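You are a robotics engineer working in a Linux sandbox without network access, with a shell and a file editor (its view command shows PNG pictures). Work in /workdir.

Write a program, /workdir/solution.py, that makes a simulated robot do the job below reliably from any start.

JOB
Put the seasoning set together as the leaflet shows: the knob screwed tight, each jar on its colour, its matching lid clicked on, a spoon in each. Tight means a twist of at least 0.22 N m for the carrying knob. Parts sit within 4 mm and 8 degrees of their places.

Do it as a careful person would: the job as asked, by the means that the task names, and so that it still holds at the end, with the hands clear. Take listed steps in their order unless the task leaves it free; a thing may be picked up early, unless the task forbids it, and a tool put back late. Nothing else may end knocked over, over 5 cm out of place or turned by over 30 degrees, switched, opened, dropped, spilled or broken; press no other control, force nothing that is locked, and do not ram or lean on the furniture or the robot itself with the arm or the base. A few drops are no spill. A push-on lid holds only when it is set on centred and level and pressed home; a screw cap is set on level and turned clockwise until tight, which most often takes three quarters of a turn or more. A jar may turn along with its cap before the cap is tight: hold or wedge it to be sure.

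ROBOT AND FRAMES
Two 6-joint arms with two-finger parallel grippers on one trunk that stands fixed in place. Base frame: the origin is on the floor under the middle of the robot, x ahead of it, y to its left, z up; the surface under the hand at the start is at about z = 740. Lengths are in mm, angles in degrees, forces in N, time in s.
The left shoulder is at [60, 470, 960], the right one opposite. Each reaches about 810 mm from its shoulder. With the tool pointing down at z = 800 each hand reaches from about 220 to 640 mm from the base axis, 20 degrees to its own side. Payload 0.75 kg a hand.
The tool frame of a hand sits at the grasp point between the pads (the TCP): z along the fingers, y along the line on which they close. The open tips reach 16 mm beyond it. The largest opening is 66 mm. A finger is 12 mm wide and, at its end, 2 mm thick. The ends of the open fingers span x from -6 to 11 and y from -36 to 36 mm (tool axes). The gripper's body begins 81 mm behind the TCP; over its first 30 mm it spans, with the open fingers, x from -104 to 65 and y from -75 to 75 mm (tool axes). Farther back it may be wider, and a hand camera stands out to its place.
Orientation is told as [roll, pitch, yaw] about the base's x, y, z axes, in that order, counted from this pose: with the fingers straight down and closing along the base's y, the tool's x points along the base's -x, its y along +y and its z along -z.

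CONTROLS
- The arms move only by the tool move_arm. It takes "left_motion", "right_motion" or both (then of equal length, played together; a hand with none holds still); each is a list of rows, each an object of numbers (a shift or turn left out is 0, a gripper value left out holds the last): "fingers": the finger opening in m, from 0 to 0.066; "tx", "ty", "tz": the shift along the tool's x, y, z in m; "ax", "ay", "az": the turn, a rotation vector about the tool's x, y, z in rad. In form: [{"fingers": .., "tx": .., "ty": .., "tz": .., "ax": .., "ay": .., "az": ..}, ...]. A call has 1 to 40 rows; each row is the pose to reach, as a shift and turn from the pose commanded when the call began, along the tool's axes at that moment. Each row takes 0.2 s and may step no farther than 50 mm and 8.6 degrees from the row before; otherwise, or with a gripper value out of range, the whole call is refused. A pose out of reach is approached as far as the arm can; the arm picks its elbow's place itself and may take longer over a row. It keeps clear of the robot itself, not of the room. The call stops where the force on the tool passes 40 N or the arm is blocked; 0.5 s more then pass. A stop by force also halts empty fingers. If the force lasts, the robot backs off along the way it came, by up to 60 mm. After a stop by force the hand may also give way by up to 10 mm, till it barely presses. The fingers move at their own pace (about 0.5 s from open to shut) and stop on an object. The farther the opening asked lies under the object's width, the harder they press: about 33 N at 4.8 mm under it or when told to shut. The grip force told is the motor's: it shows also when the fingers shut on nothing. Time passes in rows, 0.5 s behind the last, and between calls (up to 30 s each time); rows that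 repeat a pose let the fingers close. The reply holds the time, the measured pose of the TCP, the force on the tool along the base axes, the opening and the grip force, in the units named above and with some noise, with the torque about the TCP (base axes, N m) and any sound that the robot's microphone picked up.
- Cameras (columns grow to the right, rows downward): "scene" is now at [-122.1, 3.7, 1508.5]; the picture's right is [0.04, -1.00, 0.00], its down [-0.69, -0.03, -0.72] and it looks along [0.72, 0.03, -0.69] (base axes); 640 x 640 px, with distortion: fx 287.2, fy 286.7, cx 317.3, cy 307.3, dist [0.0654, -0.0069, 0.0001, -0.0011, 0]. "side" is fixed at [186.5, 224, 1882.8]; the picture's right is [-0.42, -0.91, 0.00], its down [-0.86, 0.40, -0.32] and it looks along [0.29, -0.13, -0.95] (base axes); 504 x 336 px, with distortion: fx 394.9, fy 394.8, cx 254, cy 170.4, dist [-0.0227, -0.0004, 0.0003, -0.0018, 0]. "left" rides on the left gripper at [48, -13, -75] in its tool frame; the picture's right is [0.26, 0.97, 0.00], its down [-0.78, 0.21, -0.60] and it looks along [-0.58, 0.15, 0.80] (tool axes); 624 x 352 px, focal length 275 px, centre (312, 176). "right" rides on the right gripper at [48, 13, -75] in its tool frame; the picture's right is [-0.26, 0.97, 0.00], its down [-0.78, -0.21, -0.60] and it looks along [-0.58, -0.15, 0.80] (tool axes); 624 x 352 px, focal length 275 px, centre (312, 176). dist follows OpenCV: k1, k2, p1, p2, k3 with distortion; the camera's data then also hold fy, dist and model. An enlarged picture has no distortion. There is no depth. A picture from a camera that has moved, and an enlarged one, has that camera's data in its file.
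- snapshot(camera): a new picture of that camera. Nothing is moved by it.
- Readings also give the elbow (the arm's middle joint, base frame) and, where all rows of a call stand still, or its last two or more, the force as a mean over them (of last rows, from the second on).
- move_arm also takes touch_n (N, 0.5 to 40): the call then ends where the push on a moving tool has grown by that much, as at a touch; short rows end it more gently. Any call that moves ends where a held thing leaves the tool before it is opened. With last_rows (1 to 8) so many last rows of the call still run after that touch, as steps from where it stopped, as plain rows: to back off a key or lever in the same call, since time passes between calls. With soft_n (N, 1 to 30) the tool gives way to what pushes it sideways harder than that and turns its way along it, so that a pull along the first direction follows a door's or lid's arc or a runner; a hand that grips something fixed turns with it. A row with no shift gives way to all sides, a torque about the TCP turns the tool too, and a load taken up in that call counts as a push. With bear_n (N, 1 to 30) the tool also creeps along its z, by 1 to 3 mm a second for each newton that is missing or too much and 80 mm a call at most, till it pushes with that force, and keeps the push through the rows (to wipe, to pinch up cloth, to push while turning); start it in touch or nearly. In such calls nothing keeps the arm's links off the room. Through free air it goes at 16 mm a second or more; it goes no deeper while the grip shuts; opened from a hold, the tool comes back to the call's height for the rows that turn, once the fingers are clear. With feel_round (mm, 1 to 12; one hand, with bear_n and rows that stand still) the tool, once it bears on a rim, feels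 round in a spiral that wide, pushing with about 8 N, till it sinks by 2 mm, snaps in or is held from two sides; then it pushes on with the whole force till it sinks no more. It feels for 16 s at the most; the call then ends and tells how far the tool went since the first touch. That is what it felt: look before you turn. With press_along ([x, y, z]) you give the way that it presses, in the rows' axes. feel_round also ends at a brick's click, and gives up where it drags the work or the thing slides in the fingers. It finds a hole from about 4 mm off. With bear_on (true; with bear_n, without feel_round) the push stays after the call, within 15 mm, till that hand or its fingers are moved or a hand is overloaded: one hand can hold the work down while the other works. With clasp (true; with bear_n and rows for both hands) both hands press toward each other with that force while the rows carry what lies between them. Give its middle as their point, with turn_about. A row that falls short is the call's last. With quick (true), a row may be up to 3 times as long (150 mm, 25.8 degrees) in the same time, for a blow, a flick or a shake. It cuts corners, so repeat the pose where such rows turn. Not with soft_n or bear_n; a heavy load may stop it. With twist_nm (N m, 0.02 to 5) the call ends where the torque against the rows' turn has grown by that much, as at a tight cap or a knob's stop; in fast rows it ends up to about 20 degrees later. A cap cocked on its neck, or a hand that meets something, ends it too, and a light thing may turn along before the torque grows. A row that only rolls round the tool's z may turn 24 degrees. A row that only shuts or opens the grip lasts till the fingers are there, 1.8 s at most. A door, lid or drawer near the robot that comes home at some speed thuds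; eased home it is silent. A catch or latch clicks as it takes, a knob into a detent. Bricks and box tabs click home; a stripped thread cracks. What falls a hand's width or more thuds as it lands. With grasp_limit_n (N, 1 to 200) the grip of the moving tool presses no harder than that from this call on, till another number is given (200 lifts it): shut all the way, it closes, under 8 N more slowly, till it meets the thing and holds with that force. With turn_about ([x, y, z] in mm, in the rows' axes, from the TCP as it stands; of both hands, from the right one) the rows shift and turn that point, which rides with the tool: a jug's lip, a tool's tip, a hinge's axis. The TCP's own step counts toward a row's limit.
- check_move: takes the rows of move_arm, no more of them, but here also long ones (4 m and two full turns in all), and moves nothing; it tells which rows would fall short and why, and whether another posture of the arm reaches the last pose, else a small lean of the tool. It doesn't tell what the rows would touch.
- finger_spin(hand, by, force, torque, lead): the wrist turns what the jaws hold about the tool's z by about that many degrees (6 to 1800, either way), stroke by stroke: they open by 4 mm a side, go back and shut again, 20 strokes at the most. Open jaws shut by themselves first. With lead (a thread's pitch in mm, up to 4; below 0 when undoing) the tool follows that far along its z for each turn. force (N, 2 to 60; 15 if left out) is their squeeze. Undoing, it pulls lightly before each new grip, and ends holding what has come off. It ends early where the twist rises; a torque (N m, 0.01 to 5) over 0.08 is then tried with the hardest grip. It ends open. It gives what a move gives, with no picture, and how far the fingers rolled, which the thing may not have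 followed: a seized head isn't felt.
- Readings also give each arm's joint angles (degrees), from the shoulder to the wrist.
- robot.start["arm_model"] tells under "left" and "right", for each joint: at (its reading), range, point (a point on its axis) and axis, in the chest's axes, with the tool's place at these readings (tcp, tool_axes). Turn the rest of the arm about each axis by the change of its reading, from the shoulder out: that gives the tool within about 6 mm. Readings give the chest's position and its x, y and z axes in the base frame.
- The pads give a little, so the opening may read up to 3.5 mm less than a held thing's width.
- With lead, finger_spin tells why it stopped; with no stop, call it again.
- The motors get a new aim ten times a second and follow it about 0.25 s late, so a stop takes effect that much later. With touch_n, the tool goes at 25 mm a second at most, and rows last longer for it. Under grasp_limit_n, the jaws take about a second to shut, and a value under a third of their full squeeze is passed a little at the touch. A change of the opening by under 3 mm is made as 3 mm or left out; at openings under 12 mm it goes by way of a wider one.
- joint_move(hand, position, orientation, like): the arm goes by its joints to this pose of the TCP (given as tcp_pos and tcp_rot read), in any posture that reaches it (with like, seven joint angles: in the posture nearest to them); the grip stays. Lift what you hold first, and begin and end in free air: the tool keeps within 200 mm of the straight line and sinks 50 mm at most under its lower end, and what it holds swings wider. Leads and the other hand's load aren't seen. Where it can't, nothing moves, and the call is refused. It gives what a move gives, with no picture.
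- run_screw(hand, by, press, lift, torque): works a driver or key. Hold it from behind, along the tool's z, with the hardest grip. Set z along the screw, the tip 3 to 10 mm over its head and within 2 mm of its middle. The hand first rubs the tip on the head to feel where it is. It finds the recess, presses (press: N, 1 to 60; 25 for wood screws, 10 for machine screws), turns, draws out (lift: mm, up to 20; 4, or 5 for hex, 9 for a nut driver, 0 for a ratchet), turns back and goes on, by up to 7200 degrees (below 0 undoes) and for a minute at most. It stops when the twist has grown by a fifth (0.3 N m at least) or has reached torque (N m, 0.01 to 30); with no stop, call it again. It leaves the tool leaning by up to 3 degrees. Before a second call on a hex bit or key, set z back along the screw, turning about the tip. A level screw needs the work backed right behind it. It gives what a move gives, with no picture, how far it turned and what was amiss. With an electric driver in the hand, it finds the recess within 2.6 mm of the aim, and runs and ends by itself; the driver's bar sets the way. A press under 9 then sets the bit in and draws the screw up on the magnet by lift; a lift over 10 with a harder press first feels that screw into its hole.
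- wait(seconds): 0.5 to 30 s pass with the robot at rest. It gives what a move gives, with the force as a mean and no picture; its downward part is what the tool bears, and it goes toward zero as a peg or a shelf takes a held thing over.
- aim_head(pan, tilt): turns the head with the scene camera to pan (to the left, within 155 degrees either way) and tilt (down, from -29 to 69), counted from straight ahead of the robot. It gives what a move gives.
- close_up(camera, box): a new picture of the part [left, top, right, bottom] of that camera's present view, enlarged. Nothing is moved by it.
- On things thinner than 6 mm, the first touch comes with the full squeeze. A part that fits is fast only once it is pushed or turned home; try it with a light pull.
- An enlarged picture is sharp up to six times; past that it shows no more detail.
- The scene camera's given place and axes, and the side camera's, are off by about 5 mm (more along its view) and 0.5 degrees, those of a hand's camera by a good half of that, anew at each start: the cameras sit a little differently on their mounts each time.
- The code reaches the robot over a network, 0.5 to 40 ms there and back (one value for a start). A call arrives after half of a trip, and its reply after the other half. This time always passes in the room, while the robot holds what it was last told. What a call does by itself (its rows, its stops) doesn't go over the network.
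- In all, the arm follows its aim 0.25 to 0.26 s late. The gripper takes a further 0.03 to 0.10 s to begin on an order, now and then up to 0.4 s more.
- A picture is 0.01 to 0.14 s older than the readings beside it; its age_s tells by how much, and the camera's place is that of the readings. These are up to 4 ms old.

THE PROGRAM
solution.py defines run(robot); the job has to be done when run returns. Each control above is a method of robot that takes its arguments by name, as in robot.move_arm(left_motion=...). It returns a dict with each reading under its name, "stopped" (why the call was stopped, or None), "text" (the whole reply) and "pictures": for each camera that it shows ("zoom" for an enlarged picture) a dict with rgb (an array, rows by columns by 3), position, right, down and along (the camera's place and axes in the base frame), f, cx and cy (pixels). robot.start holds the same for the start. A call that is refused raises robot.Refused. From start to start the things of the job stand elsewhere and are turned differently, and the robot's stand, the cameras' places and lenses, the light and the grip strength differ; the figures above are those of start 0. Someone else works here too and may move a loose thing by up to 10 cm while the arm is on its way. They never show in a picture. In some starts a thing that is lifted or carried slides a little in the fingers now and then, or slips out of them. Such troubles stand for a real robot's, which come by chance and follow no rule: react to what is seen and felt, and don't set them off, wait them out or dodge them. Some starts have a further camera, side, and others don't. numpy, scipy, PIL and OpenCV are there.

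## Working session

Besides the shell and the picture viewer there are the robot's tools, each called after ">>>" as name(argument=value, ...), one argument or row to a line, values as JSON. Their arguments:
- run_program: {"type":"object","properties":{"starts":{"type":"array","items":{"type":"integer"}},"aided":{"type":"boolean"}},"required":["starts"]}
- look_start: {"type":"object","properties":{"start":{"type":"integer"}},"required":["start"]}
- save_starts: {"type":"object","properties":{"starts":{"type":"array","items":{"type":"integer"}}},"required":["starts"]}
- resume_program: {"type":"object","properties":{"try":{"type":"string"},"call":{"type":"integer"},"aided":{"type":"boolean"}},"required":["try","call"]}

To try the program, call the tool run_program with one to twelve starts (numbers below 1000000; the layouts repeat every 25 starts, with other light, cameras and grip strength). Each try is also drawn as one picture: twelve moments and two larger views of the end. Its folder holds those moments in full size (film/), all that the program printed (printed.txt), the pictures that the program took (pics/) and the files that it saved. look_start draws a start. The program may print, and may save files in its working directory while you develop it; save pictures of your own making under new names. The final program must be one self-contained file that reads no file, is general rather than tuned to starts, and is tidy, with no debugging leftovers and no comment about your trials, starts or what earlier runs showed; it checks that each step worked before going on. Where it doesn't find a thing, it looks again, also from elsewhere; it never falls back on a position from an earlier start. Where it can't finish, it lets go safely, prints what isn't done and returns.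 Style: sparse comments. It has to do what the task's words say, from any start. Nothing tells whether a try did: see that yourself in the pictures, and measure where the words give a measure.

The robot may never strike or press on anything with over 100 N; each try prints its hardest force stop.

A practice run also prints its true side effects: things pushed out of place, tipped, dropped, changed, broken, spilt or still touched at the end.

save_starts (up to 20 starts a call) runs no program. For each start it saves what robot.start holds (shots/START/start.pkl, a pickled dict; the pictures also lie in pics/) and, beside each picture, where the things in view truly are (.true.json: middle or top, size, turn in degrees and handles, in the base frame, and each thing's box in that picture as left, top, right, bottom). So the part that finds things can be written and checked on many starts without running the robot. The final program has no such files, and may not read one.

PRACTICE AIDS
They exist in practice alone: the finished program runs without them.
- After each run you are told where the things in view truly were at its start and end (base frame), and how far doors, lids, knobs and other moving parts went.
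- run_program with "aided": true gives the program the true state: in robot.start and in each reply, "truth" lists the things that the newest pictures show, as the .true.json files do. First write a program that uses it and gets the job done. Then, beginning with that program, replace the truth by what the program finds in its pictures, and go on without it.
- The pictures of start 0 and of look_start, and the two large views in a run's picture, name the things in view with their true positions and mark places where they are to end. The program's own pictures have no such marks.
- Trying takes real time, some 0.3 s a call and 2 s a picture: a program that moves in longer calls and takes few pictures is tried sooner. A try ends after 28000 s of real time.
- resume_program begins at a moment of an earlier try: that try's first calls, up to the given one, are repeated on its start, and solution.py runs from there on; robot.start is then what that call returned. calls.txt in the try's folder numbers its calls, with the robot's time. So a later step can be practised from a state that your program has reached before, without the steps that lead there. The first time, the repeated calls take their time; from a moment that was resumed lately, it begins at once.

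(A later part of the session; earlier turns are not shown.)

```bash
cd /workdir && sed -n 1020,1480p solution.py
```

```text
def grown(image, radius):
    size = 2 * int(round(radius)) + 1
    return cv2.dilate(image, cv2.getStructuringElement(cv2.MORPH_ELLIPSE, (size, size)))


def stamped(points):
    heights = np.zeros(CELLS, np.float32)
    np.maximum.at(heights, cells(points), (points[:, 2] - TABLE).astype(np.float32))
    return cv2.morphologyEx(heights, cv2.MORPH_CLOSE, np.ones((3, 3)))


def bare_table(view):
    """The largest table-coloured part of the picture that no sharp edge divides."""
    contrast = np.sqrt(blur(view.tensor[..., 0] + view.tensor[..., 2], 1.2))
    table = np.uint8((view.colours['table'] > 0.5) & (contrast < 0.012 + 1.5 * np.median(contrast)))
    _, labels, stats, _ = cv2.connectedComponentsWithStats(cv2.erode(table, np.ones((5, 5))))
    return grown(np.float32(labels == np.argmax(np.r_[0, stats[1:, cv2.CC_STAT_AREA]])), 5)


def unexplained(clutter, things):
    """The clutter without the patches that lie close round these things."""
    count, patches = cv2.connectedComponents(np.uint8(clutter > 0))
    near = grown(stamped(np.vstack([apply(t.world, t.shape.cloud()) for t in things])), 20) > 0
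    return clutter * np.isin(patches, [k for k in range(1, count) if near[patches == k].mean() < 0.85])


def empty(views, points):
    """Whether bare table shows through the points in any of the views."""
    return np.any([(sample(bare_table(v), v.project(points)) > 0.8) & ((points - v.camera.pos) @ v.camera.axis > 20)
                   for v in views], 0)


def carve(clutter, views, things):
    """Lowers the clutter to the greatest heights that the views allow."""
    heights, levels = clutter[::2, ::2].copy(), np.arange(0, TALLEST + 1, 10)
    odd = heights > 0
    above = empty(views, GRID[::2, ::2][odd][:, None] + levels[:, None] * UP)
    heights[odd] = np.minimum(heights[odd], np.where(above.any(1), levels[above.argmax(1)], TALLEST))
    heights *= cv2.morphologyEx(np.uint8(heights > 0), cv2.MORPH_OPEN, np.ones((7, 7)))
    return unexplained(np.kron(heights, np.ones((2, 2), np.float32)), things)


def table_top(overview):
    bare = empty([overview], GRID)
    return cv2.fillConvexPoly(np.uint8(bare), cv2.convexHull(np.argwhere(bare)[:, ::-1].astype(np.int32)), 1)


def map_clutter(overview, views, things):
    """The heights of the unknown things on the table."""
    points = GRID[::2, ::2]
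    odd = (sample(overview.colours['clear'], overview.project(points)) > 0.9) & ~empty([overview], points)
    odd &= cv2.erode(table_top(overview)[::2, ::2], np.ones((5, 5))) > 0
    odd[odd] = overview.visible(points[odd], things, -9.0, glass=False)
    return carve(np.kron(np.float32(TALLEST * odd), np.ones((2, 2), np.float32)), [overview, *views], things)


class Relief:
    """Heights above the table, grown by each of the margins. All below them counts as solid."""

    def __init__(self, heights):
        self.heights, layers = heights, []
        for margin, step in zip(MARGINS, np.diff(MARGINS, prepend=0)):
            heights = grown(heights, step / CELL)
            layers.append(np.where(heights > 0, heights + 0.8 * margin, 1.0) + TABLE)
        self.layers = np.stack(layers, -1).astype(np.float32)

    def open(self, points):
        """Whether the points keep well away from everything, the table included."""
        return (self.clearance(points) >= 18) & (points[..., 2].min(-1) > TABLE + 17)

    def clearance(self, points):
        """The largest margin that each set of points keeps; below zero for a collision."""
        kept = (points[..., 2:] > self.layers[cells(points)]).all(-2).sum(-1)
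        return np.r_[-5, MARGINS][kept]


# ---------------------------------------------------------------- getting about and keeping track of things

TURNS = np.arange(0, 360, 7.5)


def strain(q, load=0.0):
    """How awkward a posture is. With the elbow nearly straight, friction reads as a large force."""
    return (q[..., 5] / 130) ** 2 + (q[..., 3] / 70) ** 2 + (np.maximum(58 + 50 * load - q[..., 2], 0) / 14) ** 2


class Eyes:
    """Knows where the things and the obstacles are, and moves the hands between them."""

    def __init__(self, robot):
        self.robot = robot
        self.arms = self.left, self.right = Arm(robot, 'left'), Arm(robot, 'right')
        self.left.other, self.right.other = self.right, self.left
        self.things, self.missing, self.wanted, self.head = [], [], (), None
        self.surface, self.clutter = np.zeros(CELLS, np.uint8), np.zeros(CELLS, np.float32)
        self.failures, self.random = 0, np.random.default_rng(0)

    def varied(self, cost):
        """Costs that are shaken more after each failure, so that a new try differs from the last."""
        return cost + min(self.failures, 3) * 1.2 * self.random.random(np.shape(cost))

    def others(self, thing):
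        return [t for t in self.things if t is not thing]

    def holder(self, thing):
        return next((arm for arm in self.arms if arm.tool in thing.chain()), None)

    def heights(self, without=()):
        clouds = [apply(t.world, t.shape.cloud()) for t in self.things if not self.holder(t) and t not in without]
        return np.max([SURROUNDINGS, self.clutter, stamped(np.vstack(clouds + [np.zeros((1, 3))]))], 0)

    def relief(self, without=(), arm=None):
        heights = self.heights(without)
        if arm is not None and not arm.parked:
            heights = np.maximum(heights, grown(stamped(arm.outline(arm.tool.T, arm.width)), 8))
        return Relief(heights)

    def route(self, arm, T, width):
        """The rise, swing and fall that lead to a pose over everything in the way, no higher than needed."""
        relief, ends = self.relief(), np.array([arm.goal, arm.ik(T, 601)])
        poses, routes = arm.fk(ends), []
        for level in [*np.arange(poses[:, 2, 3].min(), 1100, 15), 1100, 1150]:
            rise, fall = ([q] + (arm.straight(q, pose((*P[:2, 3], level), P[:3, :3])) if level > P[2, 3] + 1 else [])
                          for q, P in zip(ends, poses))
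            swing = arm.swing(rise[-1], fall[-1])
            points = arm.outline(arm.fk(np.linspace(rise[-1], fall[-1], len(swing) * (1 if arm.held else 2))), width)
            if relief.open(points).all() or level >= 1100:
                gaps = arm.other.gap(np.concatenate([arm.outline(arm.fk(np.array(rise + fall)), width), points]))
                routes.append((gaps.min() - min(gaps[0], gaps[len(rise)]), gaps.min(), rise[1:], swing, fall[-2::-1]))
                if routes[-1][0] > -3:
                    break
        loss, gap, *parts = max(routes, key=lambda r: r[0])
        if loss < -3 and gap < 15:
            raise Mishap(f'the {arm.other.side} arm is in the way')
        return parts

    def travel(self, arm, T, width=None):
        rise, swing, fall = self.route(arm, T, max(arm.width, width or 0))
        arm.bias = np.zeros(6)
        if not arm.synced or width is not None and abs(width - arm.width) > 2:
            arm.follow(rise)
            rise = []
        if not arm.synced:
            arm.sync()
        arm.follow(rise + swing + fall, width)
        if norm(arm.miss()) > 11 + 20 * arm.load:
            arm.resume()
            raise Mishap(f'the {arm.side} arm did not arrive')

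    def park(self, *arms):
        for arm in sorted(arms, key=lambda a: -a.tool.pos[2]):
            if not arm.parked:
                self.travel(arm, pose((300, 560 * arm.sign, 1040), TOOL_DOWN), None if arm.held else WIDE)
                arm.parked = True

    def viewpoints(self, arm, point, distance, tilts, spins=(0,)):
        """Poses from which the hand camera sees the point clear of the fingers, and their costs."""
        spot = apply(arm.camera.T, distance * unit((0, -0.33, 1)))
        grid = np.array(list(itertools.product(TURNS[::2], tilts, spins)), float)
        R = rot(2, grid[:, 0]) @ rot(1, 180 - grid[:, 1]) @ rot(2, grid[:, 2])
        poses = pose(point - R @ spot, R)
        poses = poses[arm.reaches(poses)]
        poses = poses[self.relief(arm=arm.other).open(arm.outline(poses, WIDE))]
        return poses, strain(arm.ik(poses))

    def overview(self):
        """The whole work area, joined from enlarged pictures of the head camera."""
        self.park(*self.arms)
        if self.head is None:
            self.robot.aim_head(pan=0, tilt=45)
            picture = self.robot.snapshot(camera='scene')['pictures']['scene']
            self.head = Frame(camera_pose(picture))
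            view = View(picture, self.head)
            uv = view.project(list(itertools.product((185, 810), (-590, 620), (TABLE, TABLE + 110))))
            lo, hi, side = np.maximum(uv.min(0), 0), np.minimum(uv.max(0), view.size), round(view.f / 2)
            columns, rows = (np.linspace(a, b - side, int(np.ceil((b - a - 8) / (side - 8)))) for a, b in zip(lo, hi))
            self.tiles = [[int(x), int(y), int(x) + side, int(y) + side] for x in columns for y in rows]
        tiles = [self.robot.close_up(camera='scene', box=box)['pictures']['zoom'] for box in self.tiles]
        return View(mosaic(tiles), self.head, [TRUNK])

    def group(self, thing):
        """The thing and all that it carries."""
        return [t for t in self.things if thing in t.chain()]

    def lose(self, thing):
        for each in self.group(thing):
            each.attach(None)
            if not each.doubtful:
                each.doubtful, each.lost_at, each.not_at = True, each.middle, []
            self.things.remove(each)
            self.missing.append(each)

    def take_stock(self, view, needed=FOUND):
        """Searches the view for all that is missing."""
        absent = set()
        for thing in list(self.missing):
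            last = thing.T
            score = 0 if thing.name in absent else search([view], thing, self.things, self.surface)
            if score > needed - (0.1 + 0.04 * min(self.failures, 2)) * (thing in self.wanted):
                self.missing.remove(thing)
                self.things.append(thing)
                if not thing.doubtful:
                    self.clutter = unexplained(self.clutter, [thing])
                thing.doubtful |= score < SURE or thing.upright == (thing.kind == 'spoon')
            else:
                thing.T = last
                absent.add(thing.name)

    def track(self, view, thing, reach=120):
        """Follows a large thing, with all that it carries, that may have been pushed; tells how well it then fits."""
        last, results = thing.T, []
        for turn, radius in [(0, 8)] + [(turn, reach) for turn in (0, 9, -9, 18, -18, 27, -27, 36, -36, 45)]:
            thing.T = last @ flat(0, 0, turn, 0)
            for shift in (radius, 4):
                outlines, _ = fit([(view, self.group(thing), shift)], {thing: freedom((shift, shift, 0.5), (0.2, 0.2, 3))}, self.things)
            results.append((support(outlines), thing.T))
            if results[-1][0] > 0.6:
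                break
        score, thing.T = max(results, key=lambda r: r[0])
        return score

    def survey(self):
        """Checks from the head that the loose things are where they were, and searches for those that are not."""
        view = self.overview()
        for thing in [t for t in self.things if t.parent is None]:
            last = thing.T
            if thing.kind in ('stand', 'rack', 'peg board'):
                self.track(view, thing)
            elif thing.pos[2] < TABLE + 50 and view.visible(apply(last, thing.shape.cloud(6.0)), self.others(thing)).mean() > 0.75:
                if refine([view], thing, self.others(thing)) < FOUND - 0.05:
                    thing.T = last
                    self.lose(thing)
        self.take_stock(view)
        return view

    def hunt(self, things, overview, enough=any):
        """Searches with the hand cameras until enough of the things turn up, first where the head cannot see."""
        near = (grown(self.surface, 15) > 0) & (grown(self.heights(), 0) < 30)
        spots = GRID[::10, ::10][near[::10, ::10]] + 12 * UP
        spots = spots[np.all((spots[:, :2] > AREA[0]) & (spots[:, :2] < AREA[1]), 1)]
        worth = np.where(overview.visible(spots, self.things, -8.0), 0.01, 1.0)
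        for thing in things:
            if thing.lost_at is not None:
                worth += 0.3 * (norm((spots - thing.lost_at)[:, :2]) < 110)
        close = norm(spots[:, None] - spots) < 90
        for _ in range(14):
            if enough(thing in self.things for thing in things):
                return
            i = np.argmax((close @ worth) * (worth > 0.3 * worth.max()))
            arm = min(self.arms, key=lambda a: a.radial(spots[i]))
            self.park(arm.other)
            poses, cost = self.viewpoints(arm, spots[i], 260, (0, 15, 30, 45), (-60, 0, 60))
            poses, cost = poses[np.argsort(cost)[:70]], np.sort(cost)[:70]
            seen = [view.visible(spots[close[i]], self.things, -4.0) & view.inside(view.project(spots[close[i]]), 30)
                    for view in map(arm.view_from, poses)]
            if seen:
                best = np.argmax(np.dot(seen, worth[close[i]]) / (1 + 0.05 * cost))
                self.travel(arm, poses[best], WIDE)
                self.take_stock(arm.still(), FOUND + 0.05)
                worth[np.flatnonzero(close[i])[seen[best]]] *= 0.01
            worth[close[i]] *= 0.5

    def look_at(self, arm, thing, near=np.zeros((0, 4, 4))):
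        """Brings the hand's camera to see the thing: from one of the near poses if they will do, else from a new side."""
        near = near[arm.reaches(near)]
        near = near[self.relief(arm=arm.other).open(arm.outline(near, WIDE))]
        poses, cost = self.viewpoints(arm, thing.middle, 210, (0, 15, 30, 45, 55), (-60, 0, 60))
        cost += 7 + 3 * poses[:, 2, 2] + 6 * ramp(norm((poses @ arm.camera.T)[:, :3, 3] - arm.camera.pos), 170, 60)
        best = np.argsort(cost)[:40]
        poses, cost = np.concatenate([near, poses[best]]), np.r_[0.1 * np.arange(len(near)), cost[best]]
        if not len(poses):
            raise Mishap(f'the {arm.side} hand cannot get a view of the {thing.name}')
        points = apply(thing.world, thing.shape.cloud(thing.shape.radius / 3))
        seen = [(view.visible(points, self.others(thing), -1.0) & view.inside(view.project(points), 12)).mean()
                for view in map(arm.view_from, poses)]
        cost += 4 * thing.peered_into(apply(poses, arm.mount[:3, 3]))
        self.travel(arm, poses[np.argmin(self.varied(cost) + 14 * ramp(np.array(seen), 0.8, 0))], WIDE)

    def examine(self, thing):
        """Settles how a thing rests by looking at it closely from two sides."""
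        arm, views = min(self.arms, key=lambda a: a.radial(thing.pos)), []
        self.park(arm.other)
        for _ in range(2):
            self.look_at(arm, thing)
            views.append(arm.still())
        if self.failures:
            self.clutter = carve(self.clutter, views, self.things)
        last = thing.T
        score = settle(views, thing, self.others(thing))
        if score < FOUND - 0.03 * min(self.failures, 3):
            thing.T = last
            thing.not_at.append((thing.middle, max(score, 0) / SURE))
            self.lose(thing)
            raise Mishap(f'the {thing.name} is not where it seemed to be')
        thing.doubtful = False

    def locate(self, *things):
        """One of these things, searched for if need be."""
        if not any(thing in self.things for thing in things):
            self.wanted = things
            self.hunt(things, self.survey())
        found = [thing for thing in things if thing in self.things]
        if not found:
            raise Mishap(f'the {things[0].name} is nowhere to be seen')
        return found

    def calibrate_camera(self, arm):
        """Finds where the camera sits on the hand from the look of the open fingers."""
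        picture = self.robot.close_up(camera=arm.side, box=[170, 50, 454, 210])['pictures']['zoom']
        results = []
        for depth in (0, -3.5, 3.5, -7, 7):
            arm.camera.T = arm.mount @ pose((0, 0, depth))
            outlines, _ = fit([(View(picture, arm.camera), list(arm.fingers.values()), 6)],
                              {arm.camera: freedom((2.5, 2.5, 3.5), 0.2)})
            results.append((support(outlines), arm.camera.T))
        arm.camera.T = max(results, key=lambda r: r[0])[1]

    def solve_offsets(self, sightings, overview):
        """Finds the joints' offsets from where the tools were seen to be, and shifts the scene to suit."""
        centre = flat(500, 0)
        prior = np.r_[np.tile((1, 1, 1, 3, 3, 3), 2), 10, 10, 1]

        def shift(x):
            return centre @ flat(*x[12:], 0) @ inv(centre)

        def misfit(x):
            rows = [x / prior]
            for arm, reading, view, whiten in sightings:
                tool = arm.fk(reading + (x[:6] if arm is self.left else x[6:12]))
                rows.append(whiten @ to_twist(inv(shift(x) @ view.camera.parent.T) @ tool))
            return np.concatenate(rows)

        x = least_squares(misfit, np.zeros(15), loss='soft_l1', f_scale=2).x
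        for frame in self.things + [overview.camera] + [s[2].camera.parent for s in sightings]:
            frame.T = shift(x) @ frame.T
        self.left.adjust(x[:6])
        self.right.adjust(x[6:12])

    def calibrate_arms(self, stand, overview):
        """Looks at the things from several postures to learn the joints' offsets; returns the views."""
        sightings = []
        for arm in self.arms:
            self.park(arm.other)
            marks = sorted((t for t in self.things if t.kind in ('lid', 'guard', 'rack')), key=lambda t: arm.radial(t.pos))
            poses, first = [], []
            for mark in [stand] + marks[:3 if arm is self.right else 2]:
                found, cost = self.viewpoints(arm, mark.pos + 25 * UP, 270, (0, 15, 30, 45), (-70, 0, 70))
                cost += 3 * (found[:, 2, 3] < TABLE + POST_TOP + 15)
                poses += list(found[np.argsort(cost)][np.sort(cost) < 3])
                first = first or len(poses)
            q, chosen = arm.ik(np.array(poses)) * (2, 1.5, 1.5, 1, 1, 0.7), [0]
            while len(chosen) < 7:
                chosen.append(np.argmax(norm(q[:first if len(chosen) < 4 else None, None] - q[chosen]).min(1)))
            for k, i in enumerate(chosen[:2] + sorted(chosen[2:], key=lambda i: q[i, 5] * np.sign(-q[chosen[1], 5]))):
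                with contextlib.suppress(Mishap):
                    self.travel(arm, poses[i], WIDE)
                view = arm.still()
                tool, bodies = view.camera.parent, [stand] if k < 2 else self.things
                for radius in (50 if k < 2 else 20, 0):
                    outlines, spread = fit([(view, bodies, radius)], {tool: freedom(8, 3)}, self.things)
                if support(outlines) > 0.5:
                    whiten = np.linalg.inv(np.linalg.cholesky(2 * spread[tool] + freedom(0.8, 0.2) ** 2))
                    sightings.append((arm, arm.q - arm.offset, view, whiten))
                    self.solve_offsets(sightings, overview)
            if sum(s[0] is arm for s in sightings) < 5:
                raise Mishap(f'the things do not look right from the {arm.side} hand')
        views = [s[2] for s in sightings]
        fit([(view, self.things, 0) for view in views + [overview]],
            {self.head: freedom(4, 0.4), **{t: t.resting(3) for t in self.things}, **{v.camera.parent: freedom(2, 0.5) for v in views}})
        self.solve_offsets(sightings, overview)
        return views


# ---------------------------------------------------------------- picking and placing

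STEEP = (0, 10, 20, 28, -10, -20, -30)
TILTS = STEEP + (36, 42, 46, 49, 52, -42, -49)
UNDER = tuple(range(90, 271, 10))
ASKEW = tuple(sign * tilt for tilt in range(46, 157, 5) for sign in (1, -1))
SPOON_GRIPS = {'stem': ASKEW, 'cornered stem': ASKEW, 'spoon': ASKEW}
PADS = np.array([3.0, 0.0, 10.0])
Goal = collections.namedtuple('Goal', 'poses costs hovers')
Plan = collections.namedtuple('Plan', 'cost arm grip grasp')


def grasps(grip, tilts):
    """Tool poses in a part's frame, by tilt from its axis and by turn about it. The guard's hub holds in eight turns."""
    (height, depth), tilts = GRIPS[grip][:2], np.asarray(tilts, float)[:, None]
    if grip == 'lid':
        height = height + 1.6 * ramp(np.abs(tilts), 10, 36)[..., None]
    R = rot(2, TURNS[3::6] if grip == 'guard' else TURNS) @ rot(1, 180 - tilts)
    return pose(UP * height - R @ (0 if grip == 'knob' else 3, 0, 16 - depth), R)


def opening(grip, share=1.0):
    return min(GRIPS[grip][2] + share * GRIPS[grip][3], WIDE)


def crowding(clearance):
    return np.interp(clearance, (-5, 0, 2, 4, 8, 12, 18, 26), (np.inf, 40, 12, 5, 2, 0.8, 0.3, 0))


def corners(thing):
    return apply(thing.world, list(itertools.product(*zip(thing.shape.lo, thing.shape.hi))))


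class Hands(Eyes):
    """What the two arms do with single things."""

    reserved = np.zeros(CELLS, bool)

    def rate(self, arm, poses, width, relief, via=(), load=0.0):
        """The cost of each pose: infinite if it, or one on the way to it, is out of reach or blocked."""
        cost = np.full(poses.shape[:-2], np.inf)
        able = np.all([arm.reaches(T) for T in (poses, *via)], 0)
        if able.any():
            cost[able] = crowding(relief.clearance(arm.outline(poses[able], width, False)))
            cost[able] += sum(strain(arm.ik(T[able]), load) for T in (poses, *via)) / 1.5
        return cost

    def rate_take(self, arm, thing, grip, G, relief):
        T = thing.grounded @ G
        cost = self.rate(arm, T, opening(grip), relief, [shifted(T, 30 * UP)], WEIGHTS.get(grip, 0))
        cost += 2 * ~arm.reaches(backed(T, 70)) + 5 * (grip == 'spoon' and not thing.upright) + 6 * (grip == 'cornered stem')
        cost += 2.5 * thing.peered_into(apply(T, arm.mount[:3, 3]))
        return cost + (np.arccos(np.clip(-T[..., 2, 2], -1, 1)) / DEG / 30) ** 2 + (T[..., 2, 1] / 0.25) ** 2

    def rate_put(self, arm, goal, grip, G, relief):
        G = G[..., None, :, :]
        cost = self.rate(arm, goal.poses @ G, opening(grip, 0.6), relief, [goal.hovers @ G], WEIGHTS.get(grip, 0))
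        return goal.costs + cost + (np.maximum(62 - arm.ik(goal.hovers @ G)[..., 2], 0) / 8) ** 2

    def around(self, thing):
        """What is in the way of taking a thing; after some failures the fingers may brush it."""
        return Relief(cv2.erode(self.heights([thing]), None, iterations=min(self.failures // 2, 2)))

    def plan(self, thing, goal, arms, grips):
        """The best arm and grasp for bringing a thing to the goal, if there is any."""
        relief, best = self.around(thing), None
        for arm, (grip, tilts) in itertools.product(arms, grips.items()):
            G = grasps(grip, tilts)
            cost = self.varied(self.rate_take(arm, thing, grip, G, relief))
            keep = np.isfinite(cost) & (cost.argsort(1).argsort(1) < max(2, 500 // len(goal.poses) if goal else 1))
            keep &= cost < cost.min() + 15
            G, cost = G[keep], cost[keep]
            if len(G) and goal:
                cost += self.rate_put(arm, goal, grip, G, relief).min(1)
            if len(G) and cost.min() < (best.cost if best else np.inf):
                best = Plan(cost.min(), arm, grip, G[np.argmin(cost)])
        return best

    def rate_goal(self, arm, goal):
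        return self.rate_put(arm, goal, arm.hold, inv(arm.held.T), self.relief())

    def room(self, without):
        """For each cell, the distance to the nearest obstacle or to the table's edge."""
        free = (self.heights(without) == 0) & ~self.reserved & (grown(1 - self.surface, 4) == 0)
        return cv2.distanceTransform(np.uint8(free), cv2.DIST_L2, 5) * CELL

    def free_places(self, thing, arm, user, stances=None):
```

```bash
cd /workdir && sed -n 1480,1880p solution.py
```

```text
    def free_places(self, thing, arm, user, stances=None):
        """Places on the table where one arm can put the thing so that the user can take it well."""
        spots, room = GRID[::4, ::4].reshape(-1, 3), self.room(self.group(thing))
        spare = room[cells(spots)] - (40 if thing.kind == 'spoon' else thing.shape.hi[0])
        cost = np.interp(spare, (8, 15, 25, 45), (np.inf, 6, 2.5, 0)) + 0.006 * norm(spots - thing.pos)
        cost += (np.maximum(user.radial(spots) - 490, 0) / 60) ** 2 + (np.maximum(300 - spots[:, 0], 0) / 40) ** 2
        cost += (np.maximum(arm.radial(spots) - 600, 0) / 50) ** 2 + (np.maximum(300 - user.radial(spots), 0) / 30) ** 2
        cost += self.varied(8 * (user.radial(spots) > 545))
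        cost[(arm.radial(spots) > 700) | (norm(spots - thing.pos) < 30 * (thing.parent is None))] = np.inf
        if stances is None:
            stances = thing.stances()[1][::2] if thing.kind == 'spoon' else flat(0, 0, TURNS[::2], 0)
        poses, costs = [], []
        for _ in range(6):
            i = np.argmin(cost)
            poses += list(shifted(stances, spots[i]))
            costs += [cost[i]] * len(stances)
            cost[norm(spots - spots[i]) < 45] = np.inf
        poses = np.array(poses)
        spare = room[cells(apply(poses, thing.shape.cloud(10.0)))].min(1)
        return Goal(poses, costs + crowding(spare - 3), shifted(poses, 25 * UP))

    def sight(self, arm, thing, shift):
        """Measures a thing on the table, and its neighbours, from where the hand is."""
        view, last = arm.view(), thing.T
        outlines, _ = fit([(view, [thing], 2 * shift)], {thing: thing.resting(shift)}, self.things)
        if support(outlines) < 0.42:
            thing.T = last
            if thing.kind != 'stand':
                self.lose(thing)
            raise Mishap(f'the {thing.name} is not where it was')
        for other in self.others(thing) if shift > 5 else ():
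            last = other.T
            if other.parent is None and norm(other.middle - thing.middle) < 70 + other.shape.radius:
                if refine([view], other, self.others(other), 5) < FOUND + 0.1:
                    other.T = last

    def play(self, arm, amount):
        """How the held thing may have moved between the fingers."""
        thing = arm.held
        basis = freedom((amount, 0.25, amount), (0.3, amount, 0.3 + amount / 4))
        return thing.unturned(adjoint(inv(thing.T) @ pose(PADS)) @ basis)

    def holds(self, arm):
        return abs(arm.width - GRIPS[arm.hold][2] + 1.2) < (2.4 if 'stem' in arm.hold else 3.5)

    def find_swing(self, arm, views):
        """Where a view does not bear out the hold, tries whether the thing has swung or slid far; tells if so."""
        thing, last = arm.held, arm.held.T
        watched = views[-1].camera is not arm.camera

        def agreement():
            outlines = [Outline(view, thing, self.things) for view in views]
            return min(o.support() * ramp(o.view.inside(o.uv).sum(), 10, 35) for o in outlines)

        turns = (10, 20, 32, 45, 60, 75) if thing.kind == 'spoon' else (10, 20, 32, 45, 60)
        guesses = [pose(PADS, rot(1, sign * turn)) @ pose(-PADS) @ last for turn in turns for sign in (1, -1)]
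        guesses += [backed(last, slide) for slide in (7, -7, 13, -13, 19, -19) if watched]
        results = [(max(agreement() + 0.15, 0.5 if watched else 0.65), last)]
        for thing.T in guesses if agreement() < (0.4 if watched else 0.45) else ():
            for amount in (4, 1.5):
                fit([(view, [thing], 2 * amount + 1) for view in views], {thing: self.play(arm, amount)}, self.things)
            results.append((agreement(), thing.T))
        thing.T = max(results, key=lambda r: r[0])[1]
        return thing.T is not last

    def check_hold(self, arm):
        """Makes sure that the thing is still in the fingers and sees how it sits there; tells whether it has swung."""
        thing, before, results = arm.held, arm.held.T, []
        if not self.holds(arm):
            raise Mishap(f'the {thing.name} is not in the hand')
        view = arm.view()
        for amount, radius, trusted in ((0.8, 0, 0.18), (4, 9, 0)):
            thing.T = before
            outlines, _ = fit([(view, [thing], radius)], {thing: self.play(arm, amount)}, self.things)
            results.append((support(outlines) + trusted, thing.T))
        thing.T = max(results, key=lambda r: r[0])[1]
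        return self.find_swing(arm, [view])

    def close_on(self, arm, thing, grip, G):
        """Goes the last stretch to the grasp and shuts the fingers; tries less deep if they meet a wider part."""
        arm.trim()
        for back in (0, 5):
            T = backed(thing.world @ G, back)
            arm.move(T, 12)
            miss = (inv(arm.tool.T) @ T)[:3, 3]
            arm.grip(0)
            arm.hold, width = grip, arm.width
            if self.holds(arm):
                return shifted(inv(G), miss * (1, 0, 1))
            arm.grip(opening(grip))
            if not 0 < width - GRIPS[grip][2] < 9 or grip != 'spoon':
                break
        arm.move(backed(T, 30), 15)
        thing.doubtful = True
        raise Mishap(f'the fingers missed the {thing.name}')

    def pull(self, arm, thing):
        """The freest way to slide a heavy thing in to where the shoulder can lift it."""
        turns, heights = np.arange(-40, 41, 10.0), self.heights(self.group(thing))
        inward = unit((arm.shoulder - thing.pos) * (1, 1, 0)) * max(arm.radial(thing.pos) - 625, 0)
        ways = rot(2, turns) @ inward / np.cos(turns * DEG)[:, None]
        room = cv2.distanceTransform(np.uint8(heights == 0), cv2.DIST_L2, 5) * CELL
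        spare = np.minimum(room[cells(apply(thing.world, thing.shape.cloud(10.0)) + ways[:, None])], 12)
        return ways[np.argmax(spare.min(1) + 10 * spare.mean(1) - np.abs(turns) / 20)]

    def pick(self, thing, plan):
        """Looks at the thing and lifts it as planned. Does nothing more if the look shows the plan to be poor."""
        _, arm, grip, G = plan
        self.park(arm.other)
        before = self.rate_take(arm, thing, grip, G, self.around(thing))
        self.look_at(arm, thing, np.array([shifted(backed(thing.world @ G, back), UP * rise)
                                           for rise in (0, 25, 50, 80) for back in (70, 100, 130, 40, 10)]))
        self.sight(arm, thing, 10)
        if self.rate_take(arm, thing, grip, G, self.around(thing)) > before + 6:
            return False
        T = thing.world @ G
        self.travel(arm, backed(T, 35) if arm.reaches(backed(T, 35)) else shifted(T, 30 * UP), opening(grip))
        if 'stem' not in grip:
            self.sight(arm, thing, 3)
        thing.T = self.close_on(arm, thing, grip, G)
        thing.parent, arm.held, arm.load = arm.tool, thing, WEIGHTS.get(grip, 0)
        arm.lift(25, aside=self.pull(arm, thing) if grip == 'stand' else 0)
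        self.check_hold(arm)
        return True

    def release(self, arm, parent=None):
        thing, arm.load = arm.held, 0
        arm.rest()
        thing.attach(parent)
        arm.held = None
        arm.grip(opening(arm.hold, 0.6))

    def stand_off(self, arm, T):
        """A pose straight behind this one from which the hand can travel, clear of the other arm."""
        poses = np.array([backed(T, back) for back in range(70, 161, 30)])
        return poses[np.argmax(arm.other.gap(arm.outline(poses, WIDE)))]

    def plan_handover(self, giver, goal):
        """Where the giver should hold the thing out, and how the other hand should take it for the goal."""
        thing, taker, grip = giver.held, giver.other, giver.held.kind
        G = grasps(grip, (0,) if grip == 'knob' else TILTS if grip == 'spoon' else STEEP)[:, ::2].reshape(-1, 4, 4)
        giving = cKDTree(apply(inv(thing.T), gripper_points(opening(giver.hold, 0.6))))
        gap = giving.query(apply(G, gripper_points(opening(grip))))[0].min(1)
        cost = crowding(gap - 3) + (np.arccos(-G[:, 2, 2].clip(-1, 1)) / DEG / 25) ** 2
        G, cost = G[np.argsort(cost)[:60]], np.sort(cost)[:60]
        cost += self.rate_put(taker, goal, grip, G, self.relief()).min(1)
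        grid = np.array(list(itertools.product(TURNS[::2], range(15, 100, 20), TURNS[::2])), float)
        R = rot(2, grid[:, 0]) @ rot(1, 180 - grid[:, 1]) @ rot(2, grid[:, 2])
        offers = pose(np.array(list(itertools.product((340, 420), (-60, 0, 60), (1010, 1060))), float)[:, None], R).reshape(-1, 4, 4)
        offers = offers[giver.reaches(offers) & giver.reaches(backed(offers, 160))]

        def awkward(arm, T):
            return strain(arm.ik(T)) + 12 * np.maximum(arm.sign * T[..., 1, 2] + 0.3, 0)

        offers = offers[np.argsort(awkward(giver, offers))[:2500]]
        takes = (offers @ thing.T)[:, None] @ G
        cost = cost + awkward(giver, offers)[:, None] + awkward(taker, takes) + 4 * np.maximum(takes[..., 2, 2] + 0.3, 0)
        cost[~(taker.reaches(takes) & taker.reaches(backed(takes, 160)))] = np.inf
        i, k = np.unravel_index(np.argmin(self.varied(cost)), cost.shape)
        if not np.isfinite(cost[i, k]):
            raise Mishap(f'the {thing.name} cannot be passed to the other hand')
        return offers[i], G[k]

    def reach_for(self, taker, G):
        """Brings the open hand up to what the other one holds out; backs away if that has swung. Tells which."""
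        giver, thing = taker.other, taker.other.held
        start = self.stand_off(taker, thing.world @ G)
        self.travel(taker, start, WIDE)
        for back, width in ((60, WIDE), (28, opening(thing.kind))):
            taker.move(backed(thing.world @ G, back), 15, width)
            view = taker.view()
            view.blockers = list(taker.fingers.values())
            outlines, _ = fit([(view, [thing, *giver.fingers.values()], back / 5)],
                              {giver.tool: freedom(back / 15, 0.7), thing: self.play(giver, 0.7)}, giver.body)
            view.blockers += giver.body
            if self.find_swing(giver, [view]):
                taker.move(start, 15)
                self.park(taker)
                return False
        return True

    def hand_over(self, giver, goal):
        thing, taker = giver.held, giver.other
        for _ in range(4):
            offer, G = self.plan_handover(giver, goal)
            self.travel(giver, offer)
            if not self.check_hold(giver) and self.reach_for(taker, G):
                break
        else:
            raise Mishap(f'the {thing.name} keeps swinging in the fingers')
        grasped = self.close_on(taker, thing, thing.kind, G)
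        self.release(giver, taker.tool)
        thing.T, taker.held, taker.load = grasped, thing, WEIGHTS.get(thing.kind, 0)
        giver.move(self.stand_off(giver, giver.fk(giver.goal)), 20)
        self.park(giver)
        self.check_hold(taker)
        return taker

    def carry(self, arm, goal):
        """Brings the held thing over that pose of the goal which suits the hold; tells which it is."""
        for _ in range(3):
            cost = self.rate_goal(arm, goal)
            if not np.isfinite(cost.min()):
                break
            self.travel(arm, goal.hovers[np.argmin(cost)] @ inv(arm.held.T))
            if not self.check_hold(arm):
                return np.argmin(cost)
        raise Mishap(f'the {arm.held.name} cannot be put down as it is held')

    def set_down(self, arm, goal):
        thing, target = arm.held, goal.poses[self.carry(arm, goal)]
        arm.trim()
        arm.move(shifted(target @ inv(thing.T), -2 * UP), 8)
        self.release(arm)
        thing.T = shifted(target, (thing.pos - target[:3, 3]) * (1, 1, 0))
        arm.lift(25)

    def put_aside(self, arm):
        """Frees the hand if there is room: rests the thing properly if the hold allows, else lowers it as it hangs."""
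        thing, goal = arm.held, self.free_places(arm.held, arm, arm)
        if np.isfinite(self.rate_goal(arm, goal).min()):
            self.set_down(arm, goal)
        elif thing.kind not in PERIODS:
            tools = pose(R=rot(2, TURNS[::4]) @ rot(1, 180 - np.array([0.0, 25, 45, -25, -45])[:, None])).reshape(-1, 4, 4)
            lowest = np.minimum(apply(tools @ thing.T, thing.shape.cloud(5.0))[..., 2].min(1) - 2,
                                apply(tools, gripper_points(WIDE))[..., 2].min(1) - 12)
            stances = shifted(tools @ thing.T, -apply(tools @ thing.T, thing.shape.middle) * (1, 1, 0) - np.outer(lowest, UP))
            goal = self.free_places(thing, arm, arm, stances)
            self.set_down(arm, goal._replace(costs=goal.costs + apply(goal.poses, thing.shape.middle)[:, 2] / 3))
            self.lose(thing)

    def relocate(self, thing, user, depth=0):
        """Puts the thing where the user can take it easily, standing it up if it has fallen over."""
        for _ in range(3):
            self.make_sure_of(thing)
            goals = {arm: self.free_places(thing, arm, user) for arm in self.arms}
            grips = SPOON_GRIPS if thing.kind == 'spoon' else {thing.kind: TILTS}
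            plans = [p for arm, goal in goals.items() if (p := self.plan(thing, goal, [arm], grips))]
            if not thing.upright and thing.kind != 'spoon' and (p := self.plan(thing, None, self.arms, {thing.kind + ' foot': UNDER})):
                plans.append(p._replace(cost=p.cost + 20))
            if not plans:
                break
            plan = min(plans, key=lambda p: p.cost)
            if self.pick(thing, plan):
                arm = plan.arm if plan.grip in grips else self.hand_over(plan.arm, goals[plan.arm.other])
                return self.set_down(arm, goals[arm])
        near = [t for t in self.others(thing) if t.parent is None and t.kind not in PERIODS and norm(t.middle - thing.middle) < 130]
        if depth or not near or not self.failures:
            thing.doubtful = True
            raise Mishap(f'the {thing.name} cannot be taken where it is')
        other = min(near, key=lambda t: self.varied(norm(t.middle - thing.middle) / 10 - t.shape.hi[2] / 10))
        self.relocate(other, min(self.arms, key=lambda a: a.radial(other.pos)), 1)

    def make_sure_of(self, thing):
        self.locate(thing)
        if thing.doubtful and thing.kind not in PERIODS:
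            self.examine(thing)

    def fetch(self, thing, goal, arms, tilts, limit=14):
        """Gets the thing into one of these hands, held so that it can go to the goal."""
        for moves in range(6):
            if self.holder(thing):
                return self.holder(thing)
            self.make_sure_of(thing)
            plan = self.plan(thing, goal, arms, {thing.kind: tilts})
            lying_spoon = thing.kind == 'spoon' and not thing.upright
            if plan and plan.cost < limit + 8 * moves:
                self.pick(thing, plan)
            elif lying_spoon and (plan := self.plan(thing, None, [self.left], SPOON_GRIPS)) and 'stem' in plan.grip:
                if self.pick(thing, plan):
                    self.hand_over(plan.arm, goal)
            else:
                user = min(arms, key=lambda a: a.radial(thing.pos))
                self.relocate(thing, user.other if thing.kind == 'spoon' else user)
        raise Mishap(f'there is no good way to take the {thing.name}')
# ---------------------------------------------------------------- the job

# How high each part ends on what carries it, and how far above that it meets its opening.
LEVELS = {'short spacer': (PLATE_TOP, 132.5), 'guard': (PLATE_TOP + 22, 110.5), 'long spacer': (PLATE_TOP + 50, 82.5),
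          'knob': (PLATE_TOP + 120, 12.5), 'jar': (SEAT_FLOOR, 32.8), 'lid': (60.7, 9.3), 'spoon': (-41, 55)}
SIDES = np.arange(0, 360, 90)
TIGHT, PRESSES = 0.43, (11, 7, 15)


class Job(Hands):
    def __init__(self, robot):
        super().__init__(robot)
        self.stock = [Thing(kind) for kind in ('stand', 'rack', 'guard', 'peg board')]
        self.stock += [Thing(kind, None, colour) for kind in ('lid', 'jar') for colour in COLOURS]
        self.stock += [Thing(kind) for kind in ('knob', 'long spacer') + ('spoon',) * 4 + ('short spacer',)]
        self.parts = {thing.name: thing for thing in self.stock}
        self.spoons = [thing for thing in self.stock if thing.kind == 'spoon']
        self.stand, self.guard, self.seats = self.parts['stand'], self.parts['guard'], {}
        self.gathered = self.stationed = self.tight = False

    def look_round(self):
        """Finds the things afresh, calibrates the arms on them and maps what else is in the way."""
        self.park(*self.arms)
        self.things, self.missing, self.head = [], list(self.stock), None
        for thing in self.stock:
            thing.doubtful, thing.lost_at, thing.not_at = False, None, []
        view = self.overview()
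        self.surface = table_top(view)
        self.take_stock(view)
        if self.stand not in self.things:
            raise Mishap('the stand is nowhere to be seen')
        self.clutter = map_clutter(view, [], self.things)
        for arm in self.arms:
            arm.adjust(np.zeros(6))
            self.calibrate_camera(arm)
        views = self.calibrate_arms(self.stand, view)
        marks = {thing: thing.pos for thing in self.things if thing.kind in ('stand', 'guard')}
        view = self.survey()
        if any(norm(thing.pos - place) > 7 for thing, place in marks.items()):
            raise Mishap('things were moved meanwhile')
        for each in views:
            self.take_stock(each, FOUND + 0.08)
        self.missing = [t for t in self.missing if t.kind not in ('rack', 'peg board')]
        self.surface, self.clutter = table_top(view), map_clutter(view, views, self.things)
        self.read_seats(views + [view])

    def read_seats(self, views):
        """Tells which seat has which colour; what was seen before stands unless these views say otherwise."""
        disc = Shape().turned([(17, SEAT_FLOOR - 1), (17, SEAT_FLOOR + 1)]).core_and_halo()[0]
        shares = {(colour, seat): shown(views, colour, apply(self.stand.T, disc + (*seat, 0)))
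                  + 0.08 * (self.seats.get(colour) == seat) for colour in COLOURS for seat in SEATS}
        order = max(itertools.permutations(SEATS), key=lambda seats: sum(map(shares.get, zip(COLOURS, seats))))
        self.seats = dict(zip(COLOURS, order))

    def gather(self):
        """Hunts for the parts that are hidden from the head, and looks closer at doubtful ones."""
        for _ in range(2):
            if self.missing:
                self.hunt(list(self.missing), self.survey(), all)
            unfound = len(self.missing)
            for thing in [t for t in self.things if t.doubtful and t.kind not in PERIODS]:
                with contextlib.suppress(Mishap):
                    self.examine(thing)
            if len(self.missing) == unfound:
                break
        self.gathered = True

    def in_the_way(self, station, margin=32):
        loose = [t for t in self.things if t.kind not in PERIODS and t.parent is None]
        return [t for t in loose if np.abs(apply(inv(station) @ t.T, t.shape.cloud(7.0))[:, :2]).max(1).min()
                < 83 + min(margin, 17 if t.kind in ('spoon', 'short spacer') else 32)]

    def choose_station(self):
        """A place for the stand where the right hand reaches it from straight above, and the left one at a slant."""
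        self.reserved = np.zeros(CELLS, bool)
        room = self.room([t for t in self.things if t.kind not in PERIODS] + [self.stand])
        plate = self.stand.shape.cloud(10.0)

        def cost(T):
            reach = (max(self.right.radial(T[:3, 3]) - 495, 0) / 14) ** 2 + (max(self.left.radial(T[:3, 3]) - 660, 0) / 18) ** 2
            spare = room[cells(apply(T, plate))].min()
            askew = abs(wrap(heading(T[:3, 0]) - heading(T[:3, 3] - self.right.shoulder), 90)) / 15
            return reach + askew + np.interp(spare, (0, 6, 15, 30), (100, 6, 1, 0)) + 0.7 * len(self.in_the_way(T))

        return min((flat(x, y, heading(np.array([x, y, 0]) - self.right.shoulder) + turn) for turn in (0, 22, 45, 67)
                    for x in range(320, 470, 10) for y in range(-200, -10, 10)), key=cost)

    def bring_stand(self):
        """Clears a place within good reach and moves the stand there."""
        stand = self.stand
        if not self.holder(stand):
            self.locate(stand)
            self.station = self.choose_station()
        arm = min(self.arms, key=lambda a: max(a.radial(stand.pos), 730) + a.sign)
        pulled = shifted(stand.world, self.pull(arm, stand))
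        self.reserved = np.any([np.abs(apply(inv(T), GRID)[..., :2]).max(-1) < 112 for T in (self.station, pulled)], 0)
        for thing in dict.fromkeys(self.in_the_way(self.station) + self.in_the_way(pulled, 3)):
            self.relocate(thing, self.left if thing.kind == 'spoon' else self.right)
        poses = self.station @ flat(0, 0, SIDES, 0)
        goal = Goal(poses, np.zeros(4), shifted(poses, 28 * UP))
        self.set_down(self.fetch(stand, goal, [arm], TILTS, np.inf), goal)
        self.reserved = np.abs(apply(inv(self.station), GRID)[..., :2]).max(-1) < 112
        self.read_seats([self.survey()])
        self.stationed = True

    def watch(self, arm, point):
        """Brings the idle arm's camera to see, from the side, what the other holds over this point."""
        poses, cost = self.viewpoints(arm, point, 270, (35, 45, 55, 65))
        cameras, held = (poses @ arm.camera.T)[:, :3, 3], arm.other.held
        cost += 2 * np.abs(unit((point - cameras)[:, :2]) @ unit((point - arm.other.camera.pos)[:2])) - 3 * poses[:, 2, 2]
        points = apply(held.world, held.shape.cloud(held.shape.radius / 3))
        points, bodies = np.vstack([points, points - 25 * UP]), self.built() + arm.other.body
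        seen = np.array([view.visible(points, bodies, -1.0).mean() for view in map(arm.view_from, poses)])
        if len(poses):
            self.travel(arm, poses[np.argmin(cost - 6 * seen)], WIDE)
        return len(poses) > 0

    def built(self):
        return self.group(self.stand)

    def level_stand(self):
        """Lays the stand's model flat again, and tells how it may have moved."""
        self.stand.T = flat(*self.stand.pos[:2], heading(self.stand.T[:3, 0]))
        free = {self.stand: freedom((4, 4, 1.5), (0.25, 0.25, 1.5))}
        if self.guard.parent is self.stand:
            free[self.guard] = freedom((0.2, 0.2, 0.1), (0.2, 0.2, 1))
```

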